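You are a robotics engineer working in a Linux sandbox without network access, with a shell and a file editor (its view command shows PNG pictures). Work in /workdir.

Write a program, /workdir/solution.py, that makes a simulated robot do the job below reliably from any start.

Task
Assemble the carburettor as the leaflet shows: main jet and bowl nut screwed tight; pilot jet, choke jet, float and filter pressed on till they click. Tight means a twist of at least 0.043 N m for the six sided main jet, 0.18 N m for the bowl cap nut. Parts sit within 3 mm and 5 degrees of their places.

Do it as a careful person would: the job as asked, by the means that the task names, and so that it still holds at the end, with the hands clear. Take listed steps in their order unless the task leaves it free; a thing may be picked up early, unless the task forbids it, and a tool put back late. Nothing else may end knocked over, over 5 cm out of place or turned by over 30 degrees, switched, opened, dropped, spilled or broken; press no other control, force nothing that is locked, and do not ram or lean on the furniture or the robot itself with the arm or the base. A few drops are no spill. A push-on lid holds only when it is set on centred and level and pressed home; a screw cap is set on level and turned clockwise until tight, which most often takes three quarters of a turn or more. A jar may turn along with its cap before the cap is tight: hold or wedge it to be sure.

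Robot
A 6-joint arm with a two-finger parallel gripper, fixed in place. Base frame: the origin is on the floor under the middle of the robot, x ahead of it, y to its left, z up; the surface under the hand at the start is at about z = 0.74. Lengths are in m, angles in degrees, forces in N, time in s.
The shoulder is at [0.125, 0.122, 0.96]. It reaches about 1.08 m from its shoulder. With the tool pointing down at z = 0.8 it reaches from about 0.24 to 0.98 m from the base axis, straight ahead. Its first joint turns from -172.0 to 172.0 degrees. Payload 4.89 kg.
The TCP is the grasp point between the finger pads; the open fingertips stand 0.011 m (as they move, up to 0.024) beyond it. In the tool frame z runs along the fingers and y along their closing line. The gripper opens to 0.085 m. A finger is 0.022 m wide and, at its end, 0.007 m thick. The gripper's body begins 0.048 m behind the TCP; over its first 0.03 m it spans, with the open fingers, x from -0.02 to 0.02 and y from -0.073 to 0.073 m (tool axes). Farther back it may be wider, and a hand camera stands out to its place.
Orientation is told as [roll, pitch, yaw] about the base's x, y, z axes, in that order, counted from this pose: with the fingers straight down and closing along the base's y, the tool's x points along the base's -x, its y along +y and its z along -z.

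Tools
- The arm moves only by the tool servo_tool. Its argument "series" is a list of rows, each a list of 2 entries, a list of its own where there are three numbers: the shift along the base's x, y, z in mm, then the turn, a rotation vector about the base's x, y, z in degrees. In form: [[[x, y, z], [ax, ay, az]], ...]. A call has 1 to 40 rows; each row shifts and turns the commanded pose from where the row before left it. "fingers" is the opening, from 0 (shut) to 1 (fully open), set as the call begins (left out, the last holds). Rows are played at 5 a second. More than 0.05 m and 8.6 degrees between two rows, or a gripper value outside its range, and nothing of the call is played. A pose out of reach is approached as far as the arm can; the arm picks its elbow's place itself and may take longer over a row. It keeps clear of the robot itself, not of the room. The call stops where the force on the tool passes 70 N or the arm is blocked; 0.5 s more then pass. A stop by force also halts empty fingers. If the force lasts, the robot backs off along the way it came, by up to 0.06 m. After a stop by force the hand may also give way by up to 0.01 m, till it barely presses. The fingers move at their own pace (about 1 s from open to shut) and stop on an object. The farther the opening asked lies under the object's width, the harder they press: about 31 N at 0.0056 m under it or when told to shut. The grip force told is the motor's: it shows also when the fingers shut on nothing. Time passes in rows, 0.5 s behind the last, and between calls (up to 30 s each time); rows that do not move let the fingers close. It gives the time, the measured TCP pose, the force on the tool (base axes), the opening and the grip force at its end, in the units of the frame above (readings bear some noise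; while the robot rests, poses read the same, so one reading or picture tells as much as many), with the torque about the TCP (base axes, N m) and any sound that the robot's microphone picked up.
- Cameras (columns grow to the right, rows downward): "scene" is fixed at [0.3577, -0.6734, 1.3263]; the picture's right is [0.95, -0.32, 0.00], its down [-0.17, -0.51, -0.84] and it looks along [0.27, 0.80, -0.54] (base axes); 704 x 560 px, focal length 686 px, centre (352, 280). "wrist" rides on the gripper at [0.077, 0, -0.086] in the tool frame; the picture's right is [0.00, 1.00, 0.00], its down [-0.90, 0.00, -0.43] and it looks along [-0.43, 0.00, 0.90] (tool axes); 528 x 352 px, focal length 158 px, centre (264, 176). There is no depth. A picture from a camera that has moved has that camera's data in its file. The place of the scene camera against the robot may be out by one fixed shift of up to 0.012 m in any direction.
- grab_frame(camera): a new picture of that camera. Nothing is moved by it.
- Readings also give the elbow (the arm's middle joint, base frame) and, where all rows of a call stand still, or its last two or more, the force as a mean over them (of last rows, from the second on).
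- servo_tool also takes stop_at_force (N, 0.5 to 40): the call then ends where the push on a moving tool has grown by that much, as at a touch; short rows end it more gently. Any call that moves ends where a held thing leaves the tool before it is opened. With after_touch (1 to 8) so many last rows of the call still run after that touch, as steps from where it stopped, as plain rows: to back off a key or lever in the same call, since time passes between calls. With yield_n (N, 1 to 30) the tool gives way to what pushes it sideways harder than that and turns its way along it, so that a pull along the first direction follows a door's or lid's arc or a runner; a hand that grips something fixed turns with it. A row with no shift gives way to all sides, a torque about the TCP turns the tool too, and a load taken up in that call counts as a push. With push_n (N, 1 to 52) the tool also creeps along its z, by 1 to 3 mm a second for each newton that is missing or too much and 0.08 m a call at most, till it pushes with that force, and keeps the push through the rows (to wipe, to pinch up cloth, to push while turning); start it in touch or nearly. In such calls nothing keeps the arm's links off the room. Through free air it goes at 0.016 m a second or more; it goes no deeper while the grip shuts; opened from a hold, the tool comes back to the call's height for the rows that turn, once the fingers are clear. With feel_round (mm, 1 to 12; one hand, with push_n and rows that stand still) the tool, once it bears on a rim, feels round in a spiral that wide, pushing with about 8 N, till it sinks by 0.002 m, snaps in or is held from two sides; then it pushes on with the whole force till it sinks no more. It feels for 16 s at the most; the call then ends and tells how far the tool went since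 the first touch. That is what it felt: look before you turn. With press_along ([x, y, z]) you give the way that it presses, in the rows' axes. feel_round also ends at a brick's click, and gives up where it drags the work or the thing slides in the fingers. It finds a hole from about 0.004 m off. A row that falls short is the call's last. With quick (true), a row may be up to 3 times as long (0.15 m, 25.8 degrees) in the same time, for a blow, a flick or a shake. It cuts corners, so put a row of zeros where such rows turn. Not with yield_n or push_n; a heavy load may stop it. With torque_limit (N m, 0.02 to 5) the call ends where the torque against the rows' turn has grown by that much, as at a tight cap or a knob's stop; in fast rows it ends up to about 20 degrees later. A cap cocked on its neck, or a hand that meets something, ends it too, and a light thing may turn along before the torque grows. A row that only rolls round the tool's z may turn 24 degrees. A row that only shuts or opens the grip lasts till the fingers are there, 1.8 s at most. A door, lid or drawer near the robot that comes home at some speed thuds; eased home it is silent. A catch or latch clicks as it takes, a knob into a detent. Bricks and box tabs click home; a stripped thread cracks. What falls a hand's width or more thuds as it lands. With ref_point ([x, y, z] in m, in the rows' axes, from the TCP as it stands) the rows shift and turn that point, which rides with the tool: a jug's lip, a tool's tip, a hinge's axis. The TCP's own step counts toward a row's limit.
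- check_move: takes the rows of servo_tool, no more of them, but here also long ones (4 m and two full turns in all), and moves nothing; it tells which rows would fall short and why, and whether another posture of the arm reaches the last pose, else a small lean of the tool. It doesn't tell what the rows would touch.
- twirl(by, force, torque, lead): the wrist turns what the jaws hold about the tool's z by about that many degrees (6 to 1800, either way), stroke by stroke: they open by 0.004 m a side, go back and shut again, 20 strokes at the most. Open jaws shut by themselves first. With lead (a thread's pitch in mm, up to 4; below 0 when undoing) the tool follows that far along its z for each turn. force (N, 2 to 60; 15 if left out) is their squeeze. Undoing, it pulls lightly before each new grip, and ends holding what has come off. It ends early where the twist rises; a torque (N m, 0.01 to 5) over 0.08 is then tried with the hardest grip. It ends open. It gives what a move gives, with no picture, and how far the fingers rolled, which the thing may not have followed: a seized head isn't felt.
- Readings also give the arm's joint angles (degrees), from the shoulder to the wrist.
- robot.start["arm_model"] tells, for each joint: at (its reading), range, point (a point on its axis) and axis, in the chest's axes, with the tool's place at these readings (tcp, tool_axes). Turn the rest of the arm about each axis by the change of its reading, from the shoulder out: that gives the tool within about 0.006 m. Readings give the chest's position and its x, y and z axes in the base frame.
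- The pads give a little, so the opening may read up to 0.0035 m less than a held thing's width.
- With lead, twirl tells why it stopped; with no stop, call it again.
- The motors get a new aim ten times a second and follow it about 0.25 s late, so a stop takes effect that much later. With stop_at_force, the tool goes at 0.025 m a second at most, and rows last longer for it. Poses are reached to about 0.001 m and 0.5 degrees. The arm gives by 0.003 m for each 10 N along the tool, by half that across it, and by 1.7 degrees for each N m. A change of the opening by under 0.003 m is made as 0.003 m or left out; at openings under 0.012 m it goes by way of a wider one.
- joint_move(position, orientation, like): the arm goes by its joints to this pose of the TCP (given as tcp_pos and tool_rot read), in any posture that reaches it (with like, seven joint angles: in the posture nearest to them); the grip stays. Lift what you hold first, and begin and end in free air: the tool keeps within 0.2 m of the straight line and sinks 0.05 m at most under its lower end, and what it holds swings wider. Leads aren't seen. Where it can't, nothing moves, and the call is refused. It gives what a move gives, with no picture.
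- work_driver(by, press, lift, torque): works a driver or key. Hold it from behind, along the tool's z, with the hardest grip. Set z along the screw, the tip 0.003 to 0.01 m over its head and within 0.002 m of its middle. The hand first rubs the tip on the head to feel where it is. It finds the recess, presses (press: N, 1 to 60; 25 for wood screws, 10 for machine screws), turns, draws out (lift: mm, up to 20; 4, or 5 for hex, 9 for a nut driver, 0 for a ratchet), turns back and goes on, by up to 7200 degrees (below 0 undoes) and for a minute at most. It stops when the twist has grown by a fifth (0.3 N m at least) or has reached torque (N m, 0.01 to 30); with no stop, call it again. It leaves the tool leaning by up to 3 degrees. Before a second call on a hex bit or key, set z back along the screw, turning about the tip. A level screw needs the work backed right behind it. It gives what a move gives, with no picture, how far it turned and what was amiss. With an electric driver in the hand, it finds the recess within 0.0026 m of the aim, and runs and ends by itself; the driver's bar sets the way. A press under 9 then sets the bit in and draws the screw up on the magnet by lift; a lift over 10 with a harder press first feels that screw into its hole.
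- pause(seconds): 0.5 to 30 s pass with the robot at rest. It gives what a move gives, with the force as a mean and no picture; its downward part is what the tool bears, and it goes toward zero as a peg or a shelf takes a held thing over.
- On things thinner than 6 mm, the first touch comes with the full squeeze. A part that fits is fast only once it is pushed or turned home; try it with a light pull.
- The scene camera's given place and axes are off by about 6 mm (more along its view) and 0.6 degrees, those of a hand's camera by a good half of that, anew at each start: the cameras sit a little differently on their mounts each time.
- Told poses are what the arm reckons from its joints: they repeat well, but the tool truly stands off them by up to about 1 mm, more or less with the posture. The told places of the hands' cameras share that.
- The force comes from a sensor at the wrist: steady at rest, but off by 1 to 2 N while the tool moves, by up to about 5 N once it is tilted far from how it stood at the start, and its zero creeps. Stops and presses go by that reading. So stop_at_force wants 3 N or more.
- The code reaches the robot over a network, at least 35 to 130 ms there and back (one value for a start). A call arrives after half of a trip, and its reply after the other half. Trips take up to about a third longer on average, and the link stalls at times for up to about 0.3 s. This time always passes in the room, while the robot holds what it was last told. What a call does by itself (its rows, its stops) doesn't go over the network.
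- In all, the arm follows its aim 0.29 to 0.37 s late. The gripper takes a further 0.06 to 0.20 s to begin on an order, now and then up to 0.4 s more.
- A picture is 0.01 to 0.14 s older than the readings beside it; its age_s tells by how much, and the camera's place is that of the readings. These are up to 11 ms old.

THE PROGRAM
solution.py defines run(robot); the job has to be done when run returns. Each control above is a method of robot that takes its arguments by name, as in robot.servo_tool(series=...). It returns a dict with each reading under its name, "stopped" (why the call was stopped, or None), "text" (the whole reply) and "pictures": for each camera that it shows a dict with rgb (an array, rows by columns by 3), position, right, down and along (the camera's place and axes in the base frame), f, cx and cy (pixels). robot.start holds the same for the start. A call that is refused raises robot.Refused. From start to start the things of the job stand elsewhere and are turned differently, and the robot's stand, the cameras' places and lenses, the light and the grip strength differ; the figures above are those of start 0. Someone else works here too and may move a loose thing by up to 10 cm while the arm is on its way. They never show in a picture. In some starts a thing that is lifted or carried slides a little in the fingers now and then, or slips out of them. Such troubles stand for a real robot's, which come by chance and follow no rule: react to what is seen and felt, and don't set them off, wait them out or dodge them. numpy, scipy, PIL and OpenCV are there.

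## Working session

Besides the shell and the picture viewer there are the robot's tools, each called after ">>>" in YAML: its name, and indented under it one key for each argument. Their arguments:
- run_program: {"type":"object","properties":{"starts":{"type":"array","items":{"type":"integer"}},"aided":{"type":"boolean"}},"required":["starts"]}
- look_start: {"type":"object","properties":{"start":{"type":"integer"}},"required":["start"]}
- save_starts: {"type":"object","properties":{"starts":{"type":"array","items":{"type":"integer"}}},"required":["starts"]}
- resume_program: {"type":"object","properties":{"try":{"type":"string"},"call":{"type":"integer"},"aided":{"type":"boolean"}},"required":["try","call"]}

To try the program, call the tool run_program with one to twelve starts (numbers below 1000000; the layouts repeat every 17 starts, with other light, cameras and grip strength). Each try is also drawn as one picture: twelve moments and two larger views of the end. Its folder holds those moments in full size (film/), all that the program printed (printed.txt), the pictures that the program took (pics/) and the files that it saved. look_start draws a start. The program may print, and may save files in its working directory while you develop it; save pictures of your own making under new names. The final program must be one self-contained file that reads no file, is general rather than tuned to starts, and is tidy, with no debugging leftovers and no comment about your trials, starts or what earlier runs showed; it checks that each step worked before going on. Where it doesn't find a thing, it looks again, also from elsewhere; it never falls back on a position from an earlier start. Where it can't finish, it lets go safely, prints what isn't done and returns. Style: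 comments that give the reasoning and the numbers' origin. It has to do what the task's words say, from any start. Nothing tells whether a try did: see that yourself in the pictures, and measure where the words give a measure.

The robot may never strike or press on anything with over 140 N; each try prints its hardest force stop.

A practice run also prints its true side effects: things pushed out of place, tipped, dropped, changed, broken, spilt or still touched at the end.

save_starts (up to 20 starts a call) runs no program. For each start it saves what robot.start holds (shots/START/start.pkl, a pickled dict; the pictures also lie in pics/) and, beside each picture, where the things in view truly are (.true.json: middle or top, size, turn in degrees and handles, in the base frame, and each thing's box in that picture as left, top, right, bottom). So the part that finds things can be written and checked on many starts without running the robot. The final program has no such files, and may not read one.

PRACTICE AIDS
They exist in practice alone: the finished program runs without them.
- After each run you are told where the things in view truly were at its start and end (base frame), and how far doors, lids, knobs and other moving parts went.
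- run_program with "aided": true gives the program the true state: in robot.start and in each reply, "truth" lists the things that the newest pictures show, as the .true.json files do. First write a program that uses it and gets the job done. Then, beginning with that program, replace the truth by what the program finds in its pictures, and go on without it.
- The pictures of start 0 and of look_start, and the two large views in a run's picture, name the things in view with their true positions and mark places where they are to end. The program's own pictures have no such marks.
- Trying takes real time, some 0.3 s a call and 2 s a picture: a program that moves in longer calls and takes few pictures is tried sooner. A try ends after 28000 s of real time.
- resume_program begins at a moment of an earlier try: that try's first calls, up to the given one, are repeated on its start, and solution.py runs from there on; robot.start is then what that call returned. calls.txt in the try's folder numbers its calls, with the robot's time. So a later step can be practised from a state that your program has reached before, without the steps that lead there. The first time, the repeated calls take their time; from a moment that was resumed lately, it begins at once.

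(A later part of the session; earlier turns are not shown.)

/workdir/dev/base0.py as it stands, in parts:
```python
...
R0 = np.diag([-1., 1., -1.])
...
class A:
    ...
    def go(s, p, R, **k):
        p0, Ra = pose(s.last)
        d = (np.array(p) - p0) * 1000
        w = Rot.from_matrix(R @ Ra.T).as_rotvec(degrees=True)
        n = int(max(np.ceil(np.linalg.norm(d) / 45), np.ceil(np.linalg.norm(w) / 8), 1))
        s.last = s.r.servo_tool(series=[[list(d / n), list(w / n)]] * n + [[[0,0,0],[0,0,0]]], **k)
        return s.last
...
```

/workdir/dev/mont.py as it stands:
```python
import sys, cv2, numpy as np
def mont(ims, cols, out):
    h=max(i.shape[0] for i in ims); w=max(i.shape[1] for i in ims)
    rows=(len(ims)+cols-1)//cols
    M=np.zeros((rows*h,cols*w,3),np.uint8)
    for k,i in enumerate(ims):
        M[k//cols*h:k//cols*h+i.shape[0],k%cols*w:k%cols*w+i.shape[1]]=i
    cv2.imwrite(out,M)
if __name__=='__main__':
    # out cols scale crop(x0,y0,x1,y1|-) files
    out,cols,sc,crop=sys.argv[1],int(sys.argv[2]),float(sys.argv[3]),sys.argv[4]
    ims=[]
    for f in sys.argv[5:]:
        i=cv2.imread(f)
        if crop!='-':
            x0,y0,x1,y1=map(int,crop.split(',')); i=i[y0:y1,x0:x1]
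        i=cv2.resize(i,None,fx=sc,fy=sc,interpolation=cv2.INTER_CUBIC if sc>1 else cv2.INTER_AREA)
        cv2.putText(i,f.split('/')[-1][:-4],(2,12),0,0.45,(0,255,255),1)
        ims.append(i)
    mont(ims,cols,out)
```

```bash
cd /workdir; cat runs/004_start0/printed.txt; ls runs/004_start0/pics/*.png | xargs -n1 basename | tr '\n' ' '
```

```text
[0.4528, -0.3942, 1.008] [-32.3, -0.2, -18.9] 0.085 None
[0.4533, -0.3942, 1.008] [-0.4, -32.3, -108.4] 0.085 None
[0.4532, -0.3942, 1.008] [0.1, -32.4, -109.1] 0.0429 None
[0.4522, -0.3937, 1.007] [0.0, -32.8, -108.7] 0.0 None
[0.4539, -0.3941, 1.0092] [-32.4, -0.3, -18.7] 0.0 None
10 [0.695, -0.02, 0.835] 0 80 0.1 [0.7647, -0.0205, 0.8576] None
11 [0.695, -0.02, 0.835] 90 80 0.13 [0.6951, 0.0437, 0.886] None
12 [0.695, -0.02, 0.835] 45 50 0.1 [0.7296, 0.0143, 0.8885] None
13 [0.695, -0.02, 0.835] 0 45 0.1 [0.7387, -0.0199, 0.8919] None
14 [0.695, -0.02, 0.835] -45 50 0.1 [0.7297, -0.055, 0.8881] None
15 [0.695, -0.02, 0.835] -90 80 0.13 [0.6951, -0.0839, 0.8862] None
16 [0.695, -0.02, 0.835] 90 55 0.105 [0.6952, 0.0308, 0.8874] None
17 [0.695, -0.02, 0.835] -90 55 0.105 [0.695, -0.07, 0.8876] None
18 [0.62, -0.171, 0.748] 0 48 0.075 [0.6855, -0.1709, 0.8004] None
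19 [0.62, -0.171, 0.748] -70 48 0.075 [0.6416, -0.2323, 0.8002] None
skip [0.654, -0.159, 0.744] 30 48
20 [0.725, -0.173, 0.751] 0 48 0.075 [0.7903, -0.1728, 0.8026] None
skip [0.725, -0.173, 0.751] -60 48
skip [0.758, -0.099, 0.756] 40 48
21 [0.638, -0.254, 0.755] 0 48 0.065 [0.7097, -0.2538, 0.7997] None
22 [0.638, -0.254, 0.755] -80 48 0.065 [0.6507, -0.3245, 0.7998] None
23 [0.74, -0.31, 0.748] 0 48 0.075 [0.8056, -0.3097, 0.8002] None
24 [0.547, -0.055, 0.756] 0 48 0.065 [0.6187, -0.0552, 0.8004] None
skip [0.615, -0.045, 0.75] -50 48
skip [0.615, -0.045, 0.75] 50 48
skip [0.637, 0.098, 0.758] 0 48
25 [0.637, 0.098, 0.758] 70 48 0.075 [0.6596, 0.159, 0.8097] None
26 [0.614, 0.16, 0.75] 0 48 0.075 [0.6784, 0.1603, 0.8017] None
skip [0.716, 0.134, 0.744] 60 48
27 [0.716, 0.134, 0.744] 0 48 0.08 [0.7785, 0.1341, 0.8002] None
28 [0.74, 0.241, 0.749] 90 48 0.075 [0.7401, 0.3061, 0.8015] None
29 [0.74, 0.241, 0.749] 45 48 0.075 [0.7865, 0.2873, 0.8008] None
30 [0.74, 0.241, 0.749] 0 48 0.075 [0.8058, 0.2415, 0.8002] None
31 [0.74, 0.241, 0.749] -30 48 0.075 [0.7964, 0.2083, 0.801] None
000_scene.png 000_wrist.png 003_scene.png 004_wrist.png 008_scene.png 009_wrist.png 012_scene.png 013_wrist.png 016_scene.png 017_wrist.png 021_scene.png 022_wrist.png 027_wrist.png 032_wrist.png 037_wrist.png 042_wrist.png 047_wrist.png 052_wrist.png 057_wrist.png 062_wrist.png 067_wrist.png 072_wrist.png 077_wrist.png 082_wrist.png 087_wrist.png 092_wrist.png 097_wrist.png 102_wrist.png 107_wrist.png 112_wrist.png 116_wrist.png 121_wrist.png 126_wrist.png 130_wrist.png 
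```

```bash
cd /workdir; P=runs/004_start0/pics; python3 dev/mont.py v/a.png 5 1 190,0,510,530 $P/0{03,08,12,16,21}_scene.png; python3 dev/mont.py v/b.png 3 1 - $P/0{04,13,17}_wrist.png; python3 dev/mont.py v/c.png 4 2.4 170,0,360,150 $P/0{67,72,77,82,87,92,97}_wrist.png $P/1{02,07,12,16,21,26,30}_wrist.png
```

```text
(no output)
```

View /workdir/v/a.png

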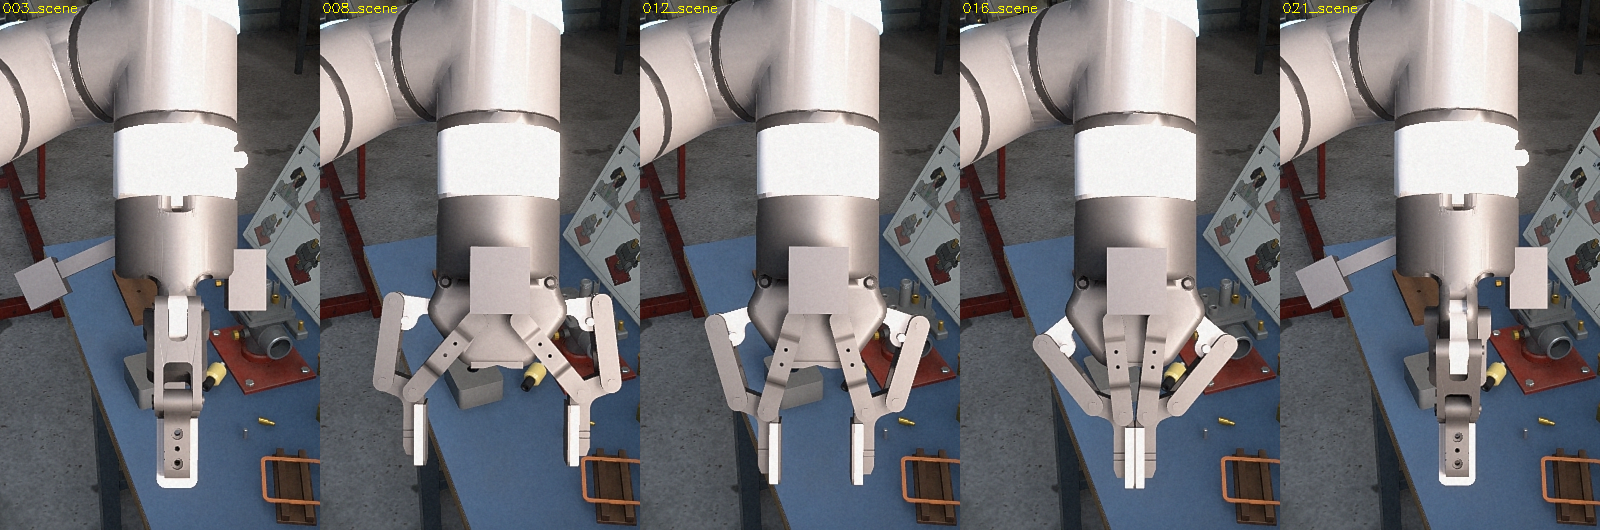

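View /workdir/v/b.png

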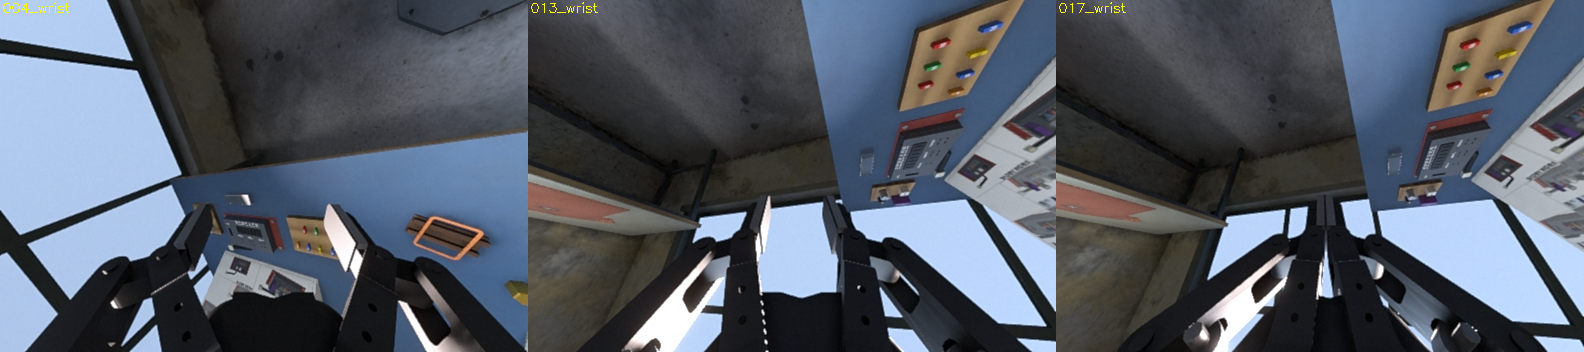

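View /workdir/v/c.png

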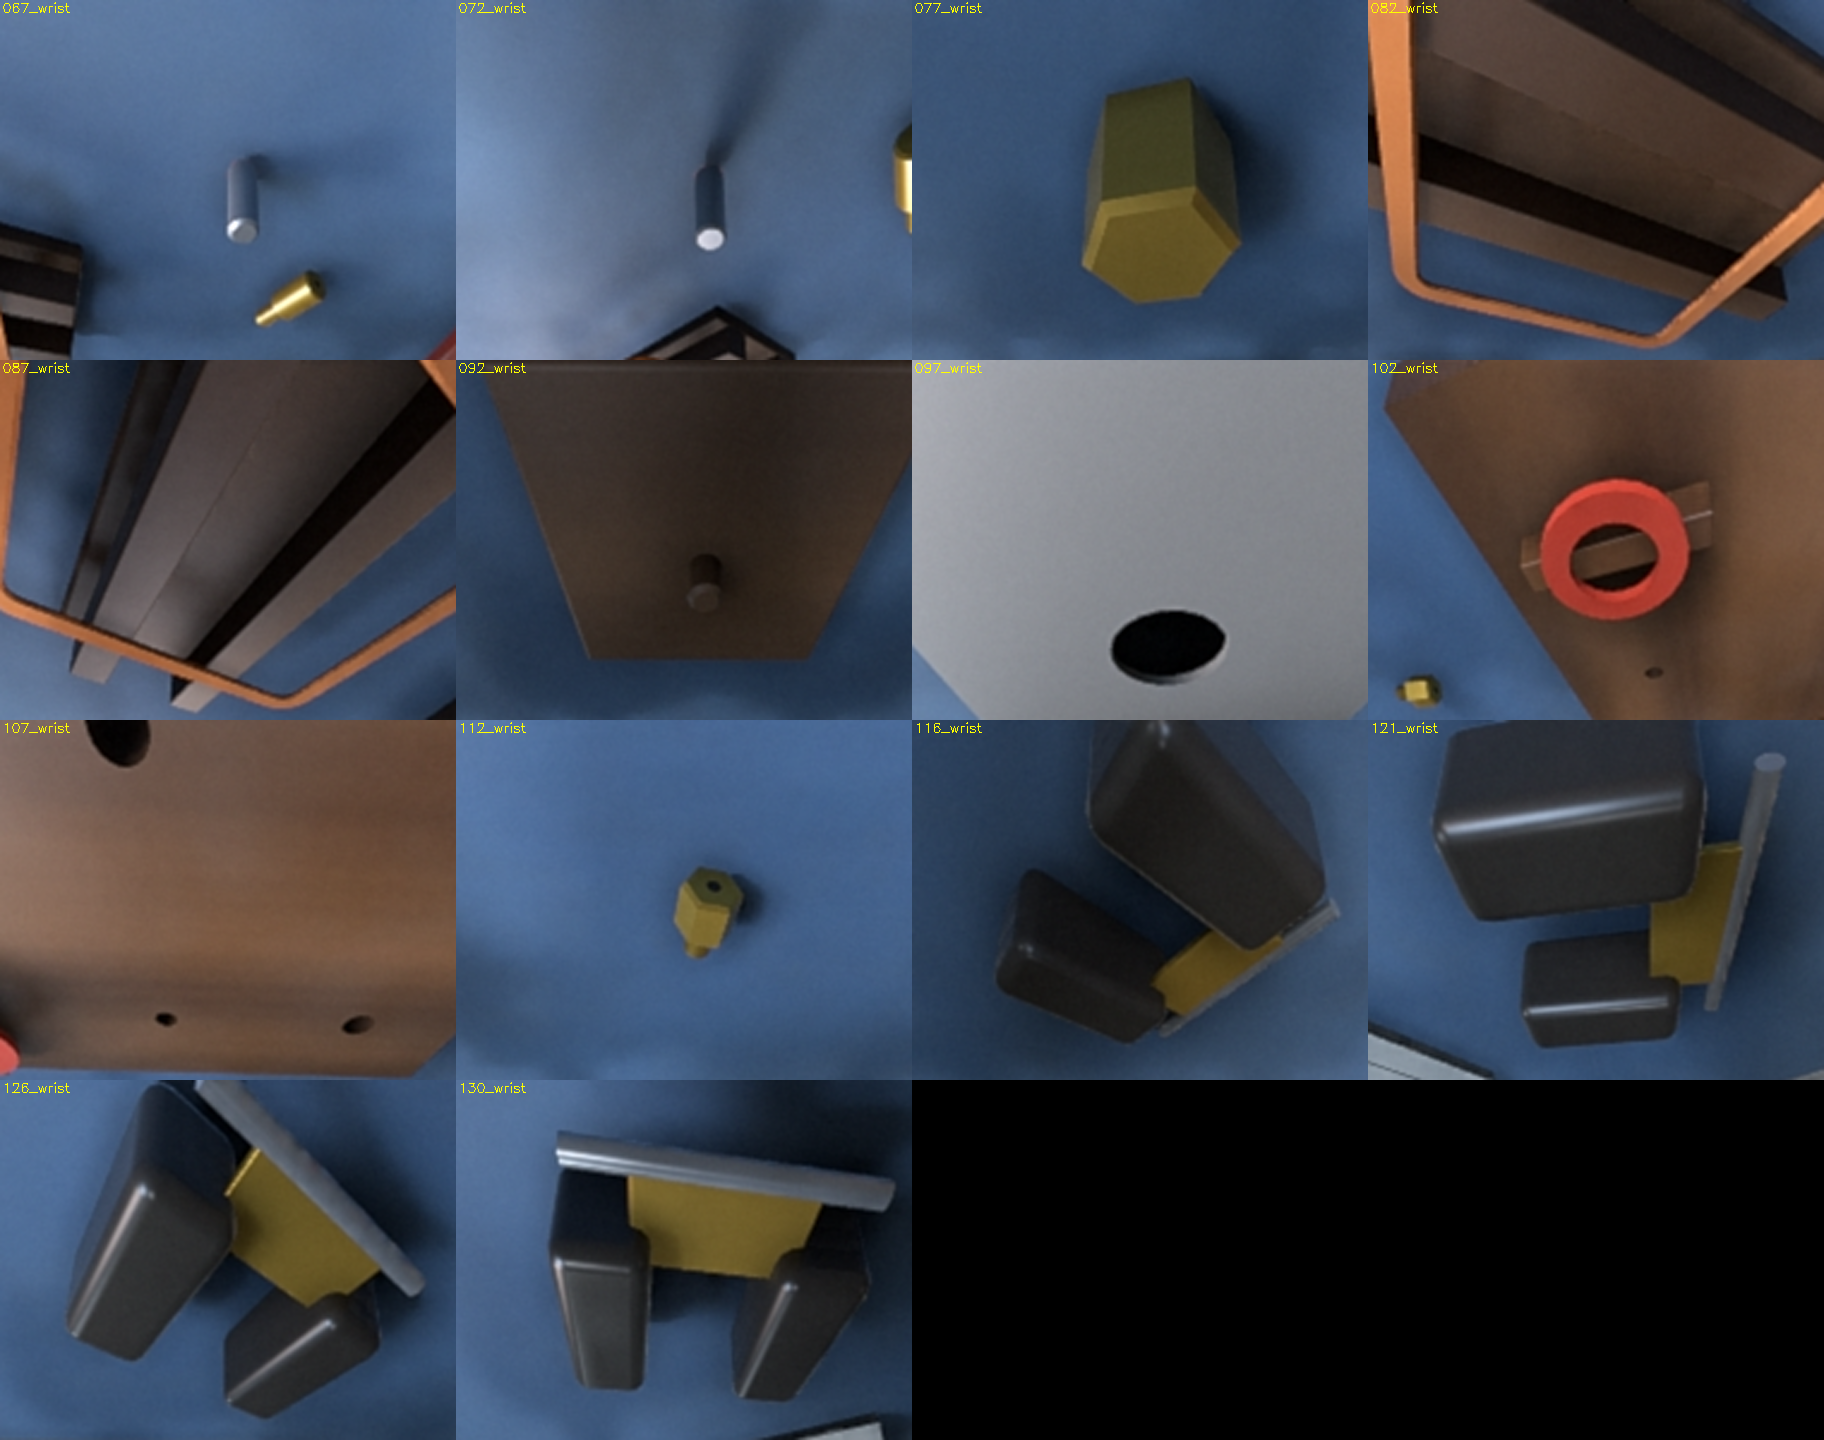

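```bash
cd /workdir; P=runs/004_start0/pics; python3 dev/mont.py v/a.png 3 2.5 144,0,384,200 $P/0{27,32,37,42,47,52,57,62}_wrist.png; cat > dev/util.py <<'E'
import json, glob, cv2, numpy as np
from scipy.spatial.transform import Rotation as Rot
def load(f):
    j=json.load(open(f[:-4]+'.json')); d={k:np.array(v) if isinstance(v,list) else v for k,v in j.items()}
    d['rgb']=cv2.imread(f)[:,:,::-1].copy(); return d
def ray(d,u,v):
    r=d['right']*(u-d['cx'])/d['f']+d['down']*(v-d['cy'])/d['f']+d['along']; return r/np.linalg.norm(r)
def tri(obs):
    A=np.zeros((3,3));b=np.zeros(3)
    for d,u,v in obs:
        r=ray(d,u,v);M=np.eye(3)-np.outer(r,r);A+=M;b+=M@d['position']
    return np.linalg.solve(A,b)
E
```

```text
(no output)
```

View /workdir/v/a.png

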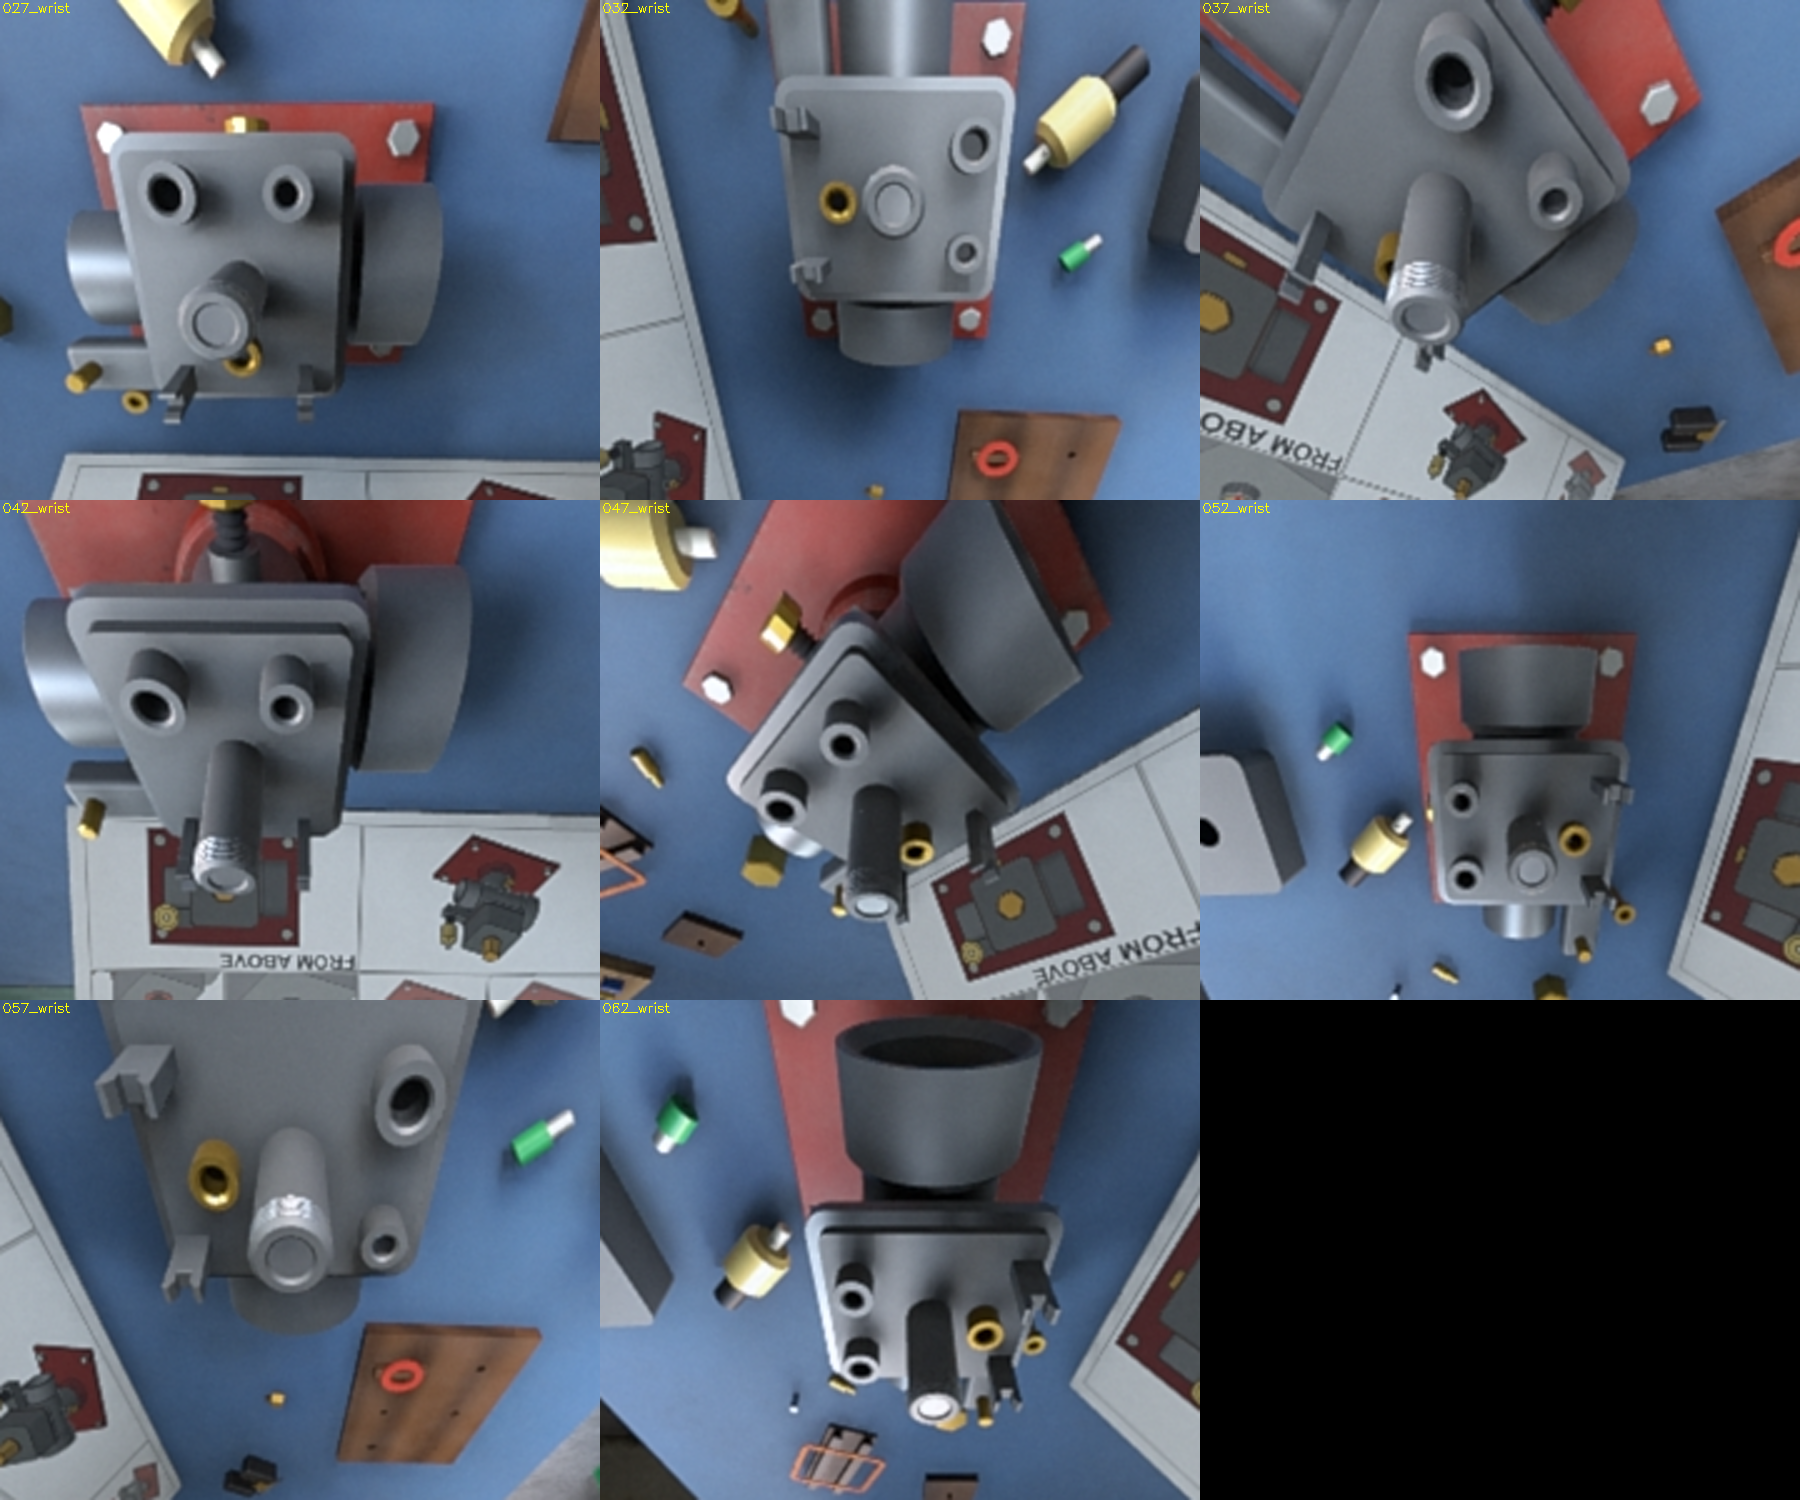

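```bash
cd /workdir; cat > dev/m1.py <<'E'
from util import *
from scipy.optimize import least_squares
ids=[27,32,37,42,47,52,57,62]
D={i:load(f'../runs/004_start0/pics/{i:03d}_wrist.png') for i in ids}
O={'choke':{27:(168,193),32:(973,145),37:(1451,92),42:(153,707),47:(782,805),52:(1466,880),57:(406,1105),62:(860,1368)},
'pilot':{27:(287,194),32:(963,253),37:(1555,203),42:(286,706),47:(843,744),52:(1462,802),57:(383,1245),62:(853,1298)},
'tower':{27:(214,322),32:(895,205),37:(1426,315),42:(225,876),47:(873,905),52:(1531,868),57:(290,1257),62:(935,1406)},
'seat':{27:(242,358),32:(837,202),47:(917,851),52:(1575,840),57:(213,1184),62:(985,1335)},
'spigot':{27:(77,383),42:(88,832),47:(839,911),52:(1585,956),62:(985,1421)},
'c--':{27:(81,104),32:(1025,3),47:(683,684)},'c-+':{27:(434,103),37:(1700,98),52:(1408,634),32:(990,337)},'c++':{52:(1637,634),47:(1110,620),27:(403,362)},
'b--':{27:(110,137),32:(997,37),47:(717,688)},'b-+':{27:(403,137),37:(1659,102),52:(1433,662),32:(970,318)},'b++':{52:(1611,662),32:(822,318)},
'fork-':{27:(172,410),32:(788,118),57:(127,1095),62:(1007,1402)},'fork+':{27:(306,409),32:(805,271),57:(183,1291),62:(1043,1312)},
'screw':{27:(245,122),47:(781,622),42:(228,497)},
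'fl-+':{27:(349,139),42:(361,604),52:(1432,750),62:(810,1213),47:(860,622),32:(994,297)},
'dk-+':{27:(337,152),42:(346,635),52:(1442,756),62:(824,1236),47:(858,650)},
}
def uv(i,p):
    k=ids.index(i); return 144+(p[0]-600*(k%3))/2.5,(p[1]-500*(k//3))/2.5
N=list(O); X0=np.array([tri([(D[i],*uv(i,p)) for i,p in O[n].items()]) for n in N])
def res(x):
    t,w=x[:3],x[3:6]; X=x[6:].reshape(-1,3); r=[]
    for k,n in enumerate(N):
        for i,p in O[n].items():
            d=D[i];R=np.column_stack([d['right'],d['down'],d['along']]); c=d['position']+R@t; R=R@Rot.from_rotvec(w).as_matrix()
            q=(X[k]-c)@R; u,v=uv(i,p); r+=[264+158.4*q[0]/q[2]-u,176+158.4*q[1]/q[2]-v]
    return np.r_[r,t/0.01,w/0.02]
s=least_squares(res,np.r_[np.zeros(6),X0.ravel()],loss='soft_l1',f_scale=.5)
print(s.x[:3]*1000,np.degrees(s.x[3:6]),np.std(s.fun))
X=s.x[6:].reshape(-1,3)*1000
o=X[N.index('tower')].copy(); o[2]=740; print(o)
for n,x in zip(N,X): print(n,np.round(x-o,1))
E
cd dev; python3 m1.py
```

```text
[-3.36558629  0.08538068  2.7106753 ] [ 0.47398161 -0.05481154 -0.1875562 ] 0.8085778158106274
[699.86247725 -39.31481124 740.        ]
choke [-20.5 -12.7  93. ]
pilot [-20.6  12.8  92.7]
tower [  0.    0.  118.2]
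seat [16.1  0.2 92.3]
spigot [ 26.  -49.9  85.8]
c-- [-48.7 -63.9   7.5]
c-+ [-49.1  63.7   6. ]
c++ [49.6 64.1  4.7]
b-- [-38.8 -54.1  10.4]
b-+ [-38.8  53.4   8.8]
b++ [39.9 53.9  6.1]
fork- [ 24.8 -16.8 103.3]
fork+ [ 25.   17.  103.8]
screw [-36.9   1.2  54.3]
fl-+ [-31.   26.7  78.8]
dk-+ [-27.7  24.1  82. ]
```

```bash
cd /workdir; cat dev/base0.py > solution.py; cat >> solution.py <<'E'
def run(robot):
    a = A(robot)
    Z=[[0,0,0],[0,0,0]]
    def show(tag,r):
        a.last=r
        print(tag, r['time'], np.round(np.array(r['tcp_pos'])*1000,1), r['tool_rot'], r['contact_force'], r['ft_torque'], r['gripper_width'], r['grasp_force'], r['stopped'])
    show('go',a.go([0.56,-0.2,0.85],R0))
    show('pause',robot.pause(seconds=0.5)); show('pause',robot.pause(seconds=1))
    for i in range(3): show('zero',robot.servo_tool(series=[Z]))
    for i in range(5): show('x+0.2',robot.servo_tool(series=[[[0.2,0,0],[0,0,0]]]))
    for i in range(3): show('y+1',robot.servo_tool(series=[[[0,1,0],[0,0,0]]]))
    for i in range(3): show('z-5',robot.servo_tool(series=[[[0,0,-5],[0,0,0]]]))
    for i in range(3): show('rz+.3',robot.servo_tool(series=[[[0,0,0],[0,0,.3]]]))
    for i in range(3):
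        show('z+30',robot.servo_tool(series=[[[0,0,30],[0,0,0]]])); show('pause',robot.pause(seconds=0.5))
        show('z-30',robot.servo_tool(series=[[[0,0,-30],[0,0,0]]])); show('pause',robot.pause(seconds=0.5))
    show('z-30 slow',robot.servo_tool(series=[[[0,0,-3],[0,0,0]]]*10))
    show('z+30 slow',robot.servo_tool(series=[[[0,0,3],[0,0,0]]]*10))
    for f in (0.5,0.3,0.2,0.15,0.1,0.05,0.0):
        show(f'f{f}',robot.servo_tool(series=[Z],fingers=f))
    for k in range(3):
        r=robot.servo_tool(series=[[[0,0,-20],[0,0,0]]]*3+[[[0,0,-2],[0,0,0]]]*10 if k==0 else [[[0,0,-1 if k==1 else -0.4],[0,0,0]]]*30,stop_at_force=4); show('touch',r); print(r['text'])
        show('pause',robot.pause(seconds=0.5))
        for i in range(4): show('z+.5',robot.servo_tool(series=[[[0,0,0.5],[0,0,0]],Z,Z]))
        show('up',robot.servo_tool(series=[[[0,0,4],[0,0,0]],Z,Z]))
    r=robot.servo_tool(series=[Z]*10,push_n=10); show('push',r); print(r['text'])
    r=robot.servo_tool(series=[Z]*10,push_n=30); show('push',r)
    show('up',robot.servo_tool(series=[[[0,0,30],[0,0,0]],Z,Z]))
    r=robot.check_move(series=[[[0,0,100],[0,0,0]],[[0,0,0],[0,100,0]],[[900,0,0],[0,0,0]]]); print(r)
E
```

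```text
(no output)
```

>>> run_program:
  starts: [0]

```text
start 0: the program ran to its end; ended at 89 s after 66 calls; force stops 0; side effects: none; picture: runs/005_start0/film.png
truly, at the start (base frame, m): float needle middle [0.62, -0.171, 0.748], turned 69.0 degrees; emulsion tube middle [0.758, -0.099, 0.756], turned -44.0 degrees; bowl gasket middle [0.638, -0.254, 0.755], turned -113.0 degrees; drilled float bowl middle [0.547, -0.055, 0.756], turned 2.0 degrees; fibre washer middle [0.637, 0.098, 0.758], turned -92.0 degrees; pilot jet middle [0.654, -0.159, 0.744], turned -40.0 degrees; choke jet middle [0.608, -0.018, 0.745], turned -142.0 degrees; six sided main jet middle [0.716, 0.134, 0.744], turned -11.0 degrees; twin float middle [0.74, 0.241, 0.749], turned 53.0 degrees; bowl cap nut middle [0.725, -0.173, 0.751], turned -139.0 degrees; fuel filter middle [0.623, -0.069, 0.751], turned -137.0 degrees; ribbed board middle [0.638, -0.254, 0.747], turned -113.0 degrees; jet block middle [0.614, 0.144, 0.748], turned -92.0 degrees; peg block middle [0.74, -0.31, 0.748], turned -90.0 degrees
truly, at the end (base frame, m): emulsion tube middle [0.758, -0.099, 0.756], turned -44.0 degrees; bowl gasket middle [0.638, -0.254, 0.755], turned -113.0 degrees; drilled float bowl middle [0.547, -0.055, 0.756], turned 2.0 degrees; pilot jet middle [0.654, -0.159, 0.744], turned -40.0 degrees; choke jet middle [0.608, -0.018, 0.745], turned -142.0 degrees; six sided main jet middle [0.716, 0.134, 0.744], turned -11.0 degrees; bowl cap nut middle [0.725, -0.173, 0.751], turned -139.0 degrees; fuel filter middle [0.623, -0.069, 0.751], turned -137.0 degrees; ribbed board middle [0.638, -0.254, 0.747], turned -113.0 degrees; peg block middle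 [0.74, -0.31, 0.748], turned -90.0 degrees; ten amp fuse middle [0.653, -0.44, 0.759], turned -90.0 degrees; fifteen amp fuse middle [0.707, -0.44, 0.759], turned -90.0 degrees; thirty amp fuse middle [0.653, -0.47, 0.759], turned -90.0 degrees; twenty amp fuse middle [0.707, -0.47, 0.759], turned -90.0 degrees; slotted block middle [0.68, -0.485, 0.748], turned -90.0 degrees; fifteen amp fuse middle [0.707, -0.5, 0.759], turned -90.0 degrees
0.06, -0.04, 0.0] 0.0 25.0 stopped in row 17: the force on the tool changed by as much as was asked; the commanded pose now lies on the row's line, as far along as the tool got
time: 74.1
tcp_pos: [0.5608, -0.1975, 0.7639]
tool_rot: [0.0, 0.0, 1.0]
contact_force: [-0.4, -0.5, -0.4]
ft_torque: [0.06, -0.04, 0.0]
gripper_width: 0.0
grasp_force: 25.0
joint angles: [-35.9, 28.8, 0.0, 117.7, 146.5, 90.0, -36.9]
elbow: [0.23, -0.1139, 1.333]
joints allow a turn about the tool's z of: [210.0, -130.0]
chest position: [0.0, 0.0001, 0.96]
chest axes: [[1.0, 0.0, 0.0], [0.0, 1.0, 0.0], [0.0, 0.0, 1.0]]
stopped in row 17: the force on the tool changed by as much as was asked; the commanded pose now lies on the row's line, as far along as the tool got
pause 75.2 [ 560.8 -197.5  763.9] [0.0, 0.0, 1.0] [-0.1, -0.8, -0.4] [0.1, 0.0, 0.0] 0.0 24.9 None
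z+.5 76.5 [ 560.8 -197.5  763.9] [0.0, 0.0, 1.0] [-0.4, -0.8, -0.3] [0.11, -0.03, 0.01] 0.0 25.1 None
z+.5 77.8 [ 560.7 -197.2  765.1] [-0.1, 0.0, 1.0] [-0.5, -0.7, -1.0] [0.09, -0.07, 0.0] 0.0 25.1 None
z+.5 79.2 [ 560.6 -197.2  765.1] [0.0, 0.0, 1.0] [-0.5, -0.6, -0.8] [0.08, -0.06, 0.0] 0.0 25.2 None
z+.5 80.5 [ 560.7 -197.4  766.2] [0.0, 0.0, 1.0] [-0.6, -1.0, -0.8] [0.14, -0.08, 0.0] 0.0 25.0 None
up 81.8 [ 560.9 -197.3  770.1] [-0.1, 0.0, 1.0] [-0.6, -0.7, -0.3] [0.09, -0.08, 0.0] 0.0 24.9 None
push 84.6 [ 560.7 -197.2  763.8] [-0.1, 0.0, 1.0] [-2.9, 1.0, 10.5] [0.15, 0.03, -0.01] 0.0 24.8 None
time: 84.6
tcp_pos: [0.5607, -0.1972, 0.7638]
tool_rot: [-0.1, 0.0, 1.0]
contact_force: [-2.9, 1.0, 10.5]
mean force: [-2.34, 0.68, 8.45]
ft_torque: [0.15, 0.03, -0.01]
gripper_width: 0.0
grasp_force: 24.8
joint angles: [-35.9, 28.8, 0.0, 117.6, 146.5, 90.0, -36.9]
elbow: [0.2301, -0.1139, 1.3319]
joints allow a turn about the tool's z of: [210.0, -130.0]
chest position: [-0.0002, 0.0002, 0.96]
chest axes: [[1.0, 0.0, 0.0003], [0.0, 1.0, -0.0001], [-0.0003, 0.0001, 1.0]]
push 87.3 [ 560.7 -197.1  763.8] [-0.1, 0.0, 1.0] [-7.1, 4.2, 30.8] [0.2, 0.15, 0.0] 0.0 25.1 None
up 88.7 [ 561.1 -197.5  781.9] [0.0, 0.0, 1.0] [-0.7, -0.6, -1.1] [0.07, -0.09, -0.01] 0.0 25.0 None
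{'stopped': None, 'text': 'would fall short: row 3 (row 3: joint 3 at its end (1 is at the shoulder); short by 0.855 m and 0.0 degrees; no clear posture reaches the last pose from here)', 'would fall short': 'row 3 (row 3: joint 3 at its end (1 is at the shoulder); short by 0.855 m and 0.0 degrees; no clear posture reaches the last pose from here)', 'pictures': {}}
```

```bash
cd /workdir; grep -v -E '^(time|tcp_pos|tool_rot|contact_f|ft_t|gripper_w|grasp_f|joint|elbow|chest)' runs/005_start0/printed.txt | cut -c1-420
```

```text
go 2.1 [ 559.7 -201.1  850.1] [0.0, 0.0, 0.1] [0.0, -0.4, -0.6] [0.05, 0.02, 0.0] 0.085 0.0 None
pause 3.2 [ 559.8 -200.9  850.2] [0.0, 0.0, 0.1] [-0.1, -0.5, -0.4] [0.06, -0.02, 0.0] 0.085 0.0 None
pause 4.8 [ 559.8 -200.9  850.2] [0.0, 0.0, 0.1] [-0.3, -0.6, -0.4] [0.08, -0.03, 0.0] 0.085 0.0 None
zero 5.8 [ 559.8 -200.9  850.2] [0.0, 0.0, 0.1] [-0.2, -0.4, -0.4] [0.06, -0.02, 0.0] 0.085 0.0 None
zero 6.7 [ 559.8 -200.9  850.2] [0.0, 0.0, 0.1] [-0.2, -0.5, -0.5] [0.06, -0.02, 0.0] 0.085 0.1 None
zero 7.7 [ 559.8 -200.9  850.2] [0.0, 0.0, 0.1] [-0.3, -0.5, -0.5] [0.06, -0.04, 0.0] 0.085 0.0 None
x+0.2 8.6 [ 559.8 -200.9  850.2] [0.0, 0.0, 0.1] [-0.3, -0.6, -0.3] [0.08, -0.04, 0.0] 0.085 0.0 None
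x+0.2 9.5 [ 559.8 -200.9  850.2] [0.0, 0.0, 0.1] [-0.3, -0.4, -0.2] [0.05, -0.04, 0.0] 0.085 0.0 None
x+0.2 10.5 [ 561.  -200.1  850. ] [0.0, 0.0, 0.1] [-0.4, -0.7, -0.6] [0.1, -0.05, 0.0] 0.085 0.1 None
x+0.2 11.4 [ 561.  -200.2  850. ] [0.0, 0.0, 0.1] [-0.2, -0.7, -0.4] [0.1, -0.03, -0.01] 0.085 0.0 None
x+0.2 12.4 [ 561.  -200.2  850. ] [0.0, 0.0, 0.1] [-0.2, -0.7, -0.7] [0.1, -0.02, -0.01] 0.085 0.2 None
y+1 13.4 [ 561.2 -199.1  850.2] [0.0, 0.0, 0.1] [-0.1, -0.8, -0.6] [0.11, -0.01, -0.01] 0.085 0.0 None
y+1 14.3 [ 561.2 -199.1  850.2] [0.0, 0.0, 0.1] [-0.3, -0.8, -0.7] [0.11, -0.04, -0.01] 0.085 0.1 None
y+1 15.2 [ 561.  -197.2  850.3] [0.0, 0.0, 0.1] [-0.3, -0.7, -1.0] [0.1, -0.04, 0.01] 0.085 0.1 None
z-5 16.2 [ 561.1 -197.   844.7] [0.0, 0.0, 0.1] [-0.2, -0.8, -0.6] [0.1, -0.03, 0.02] 0.085 0.1 None
z-5 17.1 [ 561.1 -197.3  839.7] [0.0, 0.0, 0.1] [0.4, -0.4, -0.9] [0.05, 0.06, 0.01] 0.085 0.1 None
z-5 18.0 [ 561.3 -197.3  834.8] [-0.1, 0.0, 0.1] [0.0, -0.9, -0.6] [0.11, 0.0, 0.0] 0.085 0.1 None
rz+.3 18.9 [ 561.2 -197.2  834.7] [0.0, 0.0, 0.1] [-0.1, -0.7, -0.6] [0.09, -0.01, 0.0] 0.085 0.0 None
rz+.3 19.9 [ 561.2 -197.2  834.7] [0.0, 0.0, 0.6] [-0.2, -1.1, -0.5] [0.14, -0.03, 0.0] 0.085 0.1 None
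rz+.3 20.8 [ 561.2 -197.2  834.7] [0.0, 0.0, 0.6] [-0.3, -0.9, -0.4] [0.11, -0.04, 0.0] 0.085 0.0 None
z+30 21.7 [ 560.7 -197.1  865.3] [-0.1, -0.1, 0.6] [0.0, -0.4, -0.9] [0.06, 0.01, -0.02] 0.085 0.0 None
pause 22.8 [ 560.8 -197.2  865.2] [0.0, 0.0, 0.6] [0.1, -0.4, -0.9] [0.06, 0.02, -0.02] 0.085 0.0 None
z-30 23.8 [ 561.3 -197.1  835.6] [0.0, 0.0, 0.6] [-0.2, -0.6, -0.6] [0.07, -0.03, 0.01] 0.085 0.1 None
pause 24.9 [ 561.  -196.9  835.5] [0.0, 0.0, 0.6] [-0.2, -0.3, -0.4] [0.04, -0.03, 0.0] 0.085 0.1 None
z+30 25.8 [ 560.4 -197.8  864.9] [-0.1, -0.1, 0.6] [-0.3, -0.9, -0.7] [0.12, -0.06, -0.02] 0.085 0.1 None
pause 26.9 [ 560.5 -197.8  864.6] [0.0, 0.0, 0.6] [-0.1, -0.6, -0.8] [0.07, -0.02, -0.02] 0.085 0.2 None
z-30 27.9 [ 560.8 -198.1  834.8] [0.0, 0.0, 0.6] [-0.5, -0.2, 0.1] [0.02, -0.07, 0.0] 0.085 0.0 None
pause 29.0 [ 560.6 -198.   834.8] [0.0, 0.0, 0.6] [-0.3, -0.3, 0.1] [0.02, -0.04, 0.0] 0.085 0.0 None
z+30 29.9 [ 560.8 -197.8  864.7] [0.0, 0.0, 0.6] [0.2, -0.3, -0.8] [0.04, 0.03, -0.01] 0.085 0.0 None
pause 31.1 [ 560.4 -197.8  865.2] [0.0, 0.0, 0.6] [0.2, -0.6, -0.9] [0.08, 0.03, -0.01] 0.085 0.0 None
z-30 32.0 [ 560.7 -197.6  835.5] [0.0, 0.0, 0.6] [0.1, -0.8, -0.4] [0.09, 0.01, -0.01] 0.085 0.1 None
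pause 33.1 [ 560.7 -197.7  835.1] [0.0, 0.0, 0.6] [0.0, -0.4, -0.4] [0.05, 0.0, -0.01] 0.085 0.0 None
z-30 slow 35.8 [ 560.6 -197.5  805. ] [0.0, 0.0, 0.6] [-0.1, -0.7, 0.1] [0.09, -0.02, 0.0] 0.085 0.0 None
z+30 slow 38.6 [ 561.1 -198.   835. ] [-0.1, 0.0, 0.6] [-0.1, -0.3, -1.0] [0.03, -0.02, 0.0] 0.085 0.2 None
f0.5 40.1 [ 561.1 -198.   834.9] [0.0, 0.0, 1.0] [-0.1, -0.4, -0.8] [0.04, -0.01, -0.01] 0.0429 0.0 None
f0.3 41.4 [ 561.1 -198.   835. ] [0.0, 0.0, 1.0] [-0.3, -0.2, -0.9] [0.03, -0.03, -0.01] 0.0257 0.0 None
f0.2 42.6 [ 561.1 -198.   835. ] [0.0, 0.0, 1.0] [-0.2, -0.4, -1.1] [0.05, -0.02, -0.01] 0.0168 0.1 None
f0.15 44.1 [ 561.1 -198.   835. ] [0.0, 0.0, 1.0] [-0.2, -0.2, -0.8] [0.02, -0.02, -0.01] 0.0129 0.0 None
f0.1 45.3 [ 561.1 -198.   835. ] [0.0, 0.0, 1.0] [-0.3, -0.4, -1.1] [0.05, -0.04, -0.01] 0.0074 0.0 None
f0.05 46.8 [ 561.1 -198.   835. ] [0.0, 0.0, 1.0] [-0.1, -0.1, -0.8] [0.0, -0.02, -0.01] 0.0039 0.0 None
f0.0 48.0 [ 561.1 -198.   835. ] [0.0, 0.0, 1.0] [-0.3, -0.4, -0.9] [0.04, -0.03, -0.01] 0.0 24.8 None
touch 52.5 [ 560.7 -197.3  763.9] [0.0, 0.0, 1.0] [-0.5, -0.8, 0.3] [0.13, -0.03, 0.01] 0.0 24.4 stopped in row 11: the force on the tool changed by as much as was asked; the commanded pose now lies on the row's line, as far along as the tool got
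stopped in row 11: the force on the tool changed by as much as was asked; the commanded pose now lies on the row's line, as far along as the tool got
pause 53.6 [ 560.7 -197.3  763.9] [-0.1, 0.0, 1.0] [-0.2, -1.0, 0.3] [0.12, -0.02, 0.01] 0.0 25.2 None
z+.5 54.9 [ 560.7 -197.3  763.9] [0.0, 0.0, 1.0] [-0.2, -0.9, 0.2] [0.14, 0.0, 0.0] 0.0 25.1 None
z+.5 56.2 [ 560.6 -197.7  765.2] [0.0, 0.0, 1.0] [-0.2, -0.9, -0.3] [0.12, -0.02, 0.0] 0.0 25.1 None
z+.5 57.5 [ 560.5 -197.7  765.2] [0.0, 0.0, 1.0] [-0.2, -1.0, -0.2] [0.14, -0.02, 0.01] 0.0 25.4 None
z+.5 58.9 [ 560.7 -197.5  766. ] [0.0, 0.0, 1.0] [-0.1, -0.8, -0.4] [0.11, 0.0, -0.01] 0.0 25.0 None
up 60.2 [ 560.8 -197.5  769.9] [-0.1, 0.0, 1.0] [-0.2, -0.5, -0.7] [0.06, -0.03, -0.01] 0.0 24.7 None
touch 62.5 [ 560.8 -197.6  764. ] [0.0, 0.0, 1.0] [-0.4, -1.1, -0.2] [0.16, -0.04, 0.01] 0.0 25.1 stopped in row 8: the force on the tool changed by as much as was asked; the commanded pose now lies on the row's line, as far along as the tool got
stopped in row 8: the force on the tool changed by as much as was asked; the commanded pose now lies on the row's line, as far along as the tool got
pause 63.6 [ 560.8 -197.6  764. ] [-0.1, 0.0, 1.0] [-0.4, -1.1, -0.1] [0.15, -0.05, 0.01] 0.0 25.4 None
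z+.5 64.9 [ 560.8 -197.6  764. ] [0.0, 0.0, 1.0] [-0.4, -1.0, -0.1] [0.14, -0.04, 0.01] 0.0 25.0 None
z+.5 66.2 [ 560.9 -197.4  765.1] [0.0, 0.0, 1.0] [-0.4, -0.8, -0.5] [0.12, -0.04, 0.01] 0.0 24.9 None
z+.5 67.5 [ 560.9 -197.4  765.1] [0.0, 0.0, 1.0] [-0.3, -0.8, -0.5] [0.11, -0.04, 0.0] 0.0 25.5 None
z+.5 68.8 [ 560.9 -197.4  766.1] [0.0, 0.0, 1.0] [-0.6, -0.9, -0.7] [0.13, -0.08, 0.01] 0.0 25.4 None
up 70.2 [ 561.1 -197.4  770.1] [-0.1, 0.0, 1.0] [-0.5, -0.7, -1.2] [0.09, -0.06, -0.01] 0.0 24.8 None
touch 74.1 [ 560.8 -197.5  763.9] [0.0, 0.0, 1.0] [-0.4, -0.5, -0.4] [0.06, -0.04, 0.0] 0.0 25.0 stopped in row 17: the force on the tool changed by as much as was asked; the commanded pose now lies on the row's line, as far along as the tool got
stopped in row 17: the force on the tool changed by as much as was asked; the commanded pose now lies on the row's line, as far along as the tool got
pause 75.2 [ 560.8 -197.5  763.9] [0.0, 0.0, 1.0] [-0.1, -0.8, -0.4] [0.1, 0.0, 0.0] 0.0 24.9 None
z+.5 76.5 [ 560.8 -197.5  763.9] [0.0, 0.0, 1.0] [-0.4, -0.8, -0.3] [0.11, -0.03, 0.01] 0.0 25.1 None
z+.5 77.8 [ 560.7 -197.2  765.1] [-0.1, 0.0, 1.0] [-0.5, -0.7, -1.0] [0.09, -0.07, 0.0] 0.0 25.1 None
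z+.5 79.2 [ 560.6 -197.2  765.1] [0.0, 0.0, 1.0] [-0.5, -0.6, -0.8] [0.08, -0.06, 0.0] 0.0 25.2 None
z+.5 80.5 [ 560.7 -197.4  766.2] [0.0, 0.0, 1.0] [-0.6, -1.0, -0.8] [0.14, -0.08, 0.0] 0.0 25.0 None
up 81.8 [ 560.9 -197.3  770.1] [-0.1, 0.0, 1.0] [-0.6, -0.7, -0.3] [0.09, -0.08, 0.0] 0.0 24.9 None
push 84.6 [ 560.7 -197.2  763.8] [-0.1, 0.0, 1.0] [-2.9, 1.0, 10.5] [0.15, 0.03, -0.01] 0.0 24.8 None
mean force: [-2.34, 0.68, 8.45]
push 87.3 [ 560.7 -197.1  763.8] [-0.1, 0.0, 1.0] [-7.1, 4.2, 30.8] [0.2, 0.15, 0.0] 0.0 25.1 None
up 88.7 [ 561.1 -197.5  781.9] [0.0, 0.0, 1.0] [-0.7, -0.6, -1.1] [0.07, -0.09, -0.01] 0.0 25.0 None
{'stopped': None, 'text': 'would fall short: row 3 (row 3: joint 3 at its end (1 is at the shoulder); short by 0.855 m and 0.0 degrees; no clear posture reaches the last pose from here)', 'would fall short': 'row 3 (row 3: joint 3 at its end (1 is at the shoulder); short by 0.855 m and 0.0 degrees; no clear posture reaches the last pose from here)', 'pictures': {}}
```

```bash
cd /workdir
cat dev/base0.py > solution.py; cat >> solution.py <<'E'
def run(robot):
    a = A(robot)
    Z=[[0,0,0],[0,0,0]]
    def sh(r):
        a.last=r
        return ' '.join('%5.1f'%v for v in np.array(r['tcp_pos'])*1000-[560,-200,850])
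    def mv(*d,**k): return robot.servo_tool(series=[[list(x),[0,0,0]] for x in d],**k)
    print('go',sh(a.go([0.56,-0.2,0.85],R0)))
    O=(0,0,0)
    print('updown2', ' | '.join(sh(mv((0,0,2),(0,0,-2),O)) for i in range(10)))
    print('updown2 w/ rest', ' | '.join(sh(mv((0,0,2),O,O,(0,0,-2),O,O)) for i in range(8)))
    print('updown6', ' | '.join(sh(mv((0,0,6),O,(0,0,-6),O)) for i in range(8)))
    print('x3', ' | '.join(sh(mv((3,0,0),O,(-3,0,0),O)) for i in range(8)))
    print('y3', ' | '.join(sh(mv((0,3,0),O,(0,-3,0),O)) for i in range(8)))
    print('down1.2', ' | '.join(sh(mv((0,0,-1.2),O)) for i in range(10)))
    print('up1.2', ' | '.join(sh(mv((0,0,1.2),O)) for i in range(10)))
    print('down2 f', ' | '.join(sh(mv((0,0,-2),O,stop_at_force=4)) for i in range(10)))
    print('up2 f', ' | '.join(sh(mv((0,0,2),O,stop_at_force=4)) for i in range(10)))
    print('x.3 yield', ' | '.join(sh(mv((0.3,0,0),O,yield_n=10)) for i in range(10)))
    print('x-.3 quick', ' | '.join(sh(mv((-0.3,0,0),O,quick=True)) for i in range(10)))
    print('x.3 stopf', ' | '.join(sh(mv((0.3,0,0),O,stop_at_force=5)) for i in range(10)))
    print('rot', ' | '.join(sh(robot.servo_tool(series=[[[0,0,0],[0,0,5*s]],Z])) for s in (1,-1)*4))
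    print('push', ' | '.join(sh(mv(O,push_n=2)) for i in range(6)))
E
```

```text
(no output)
```

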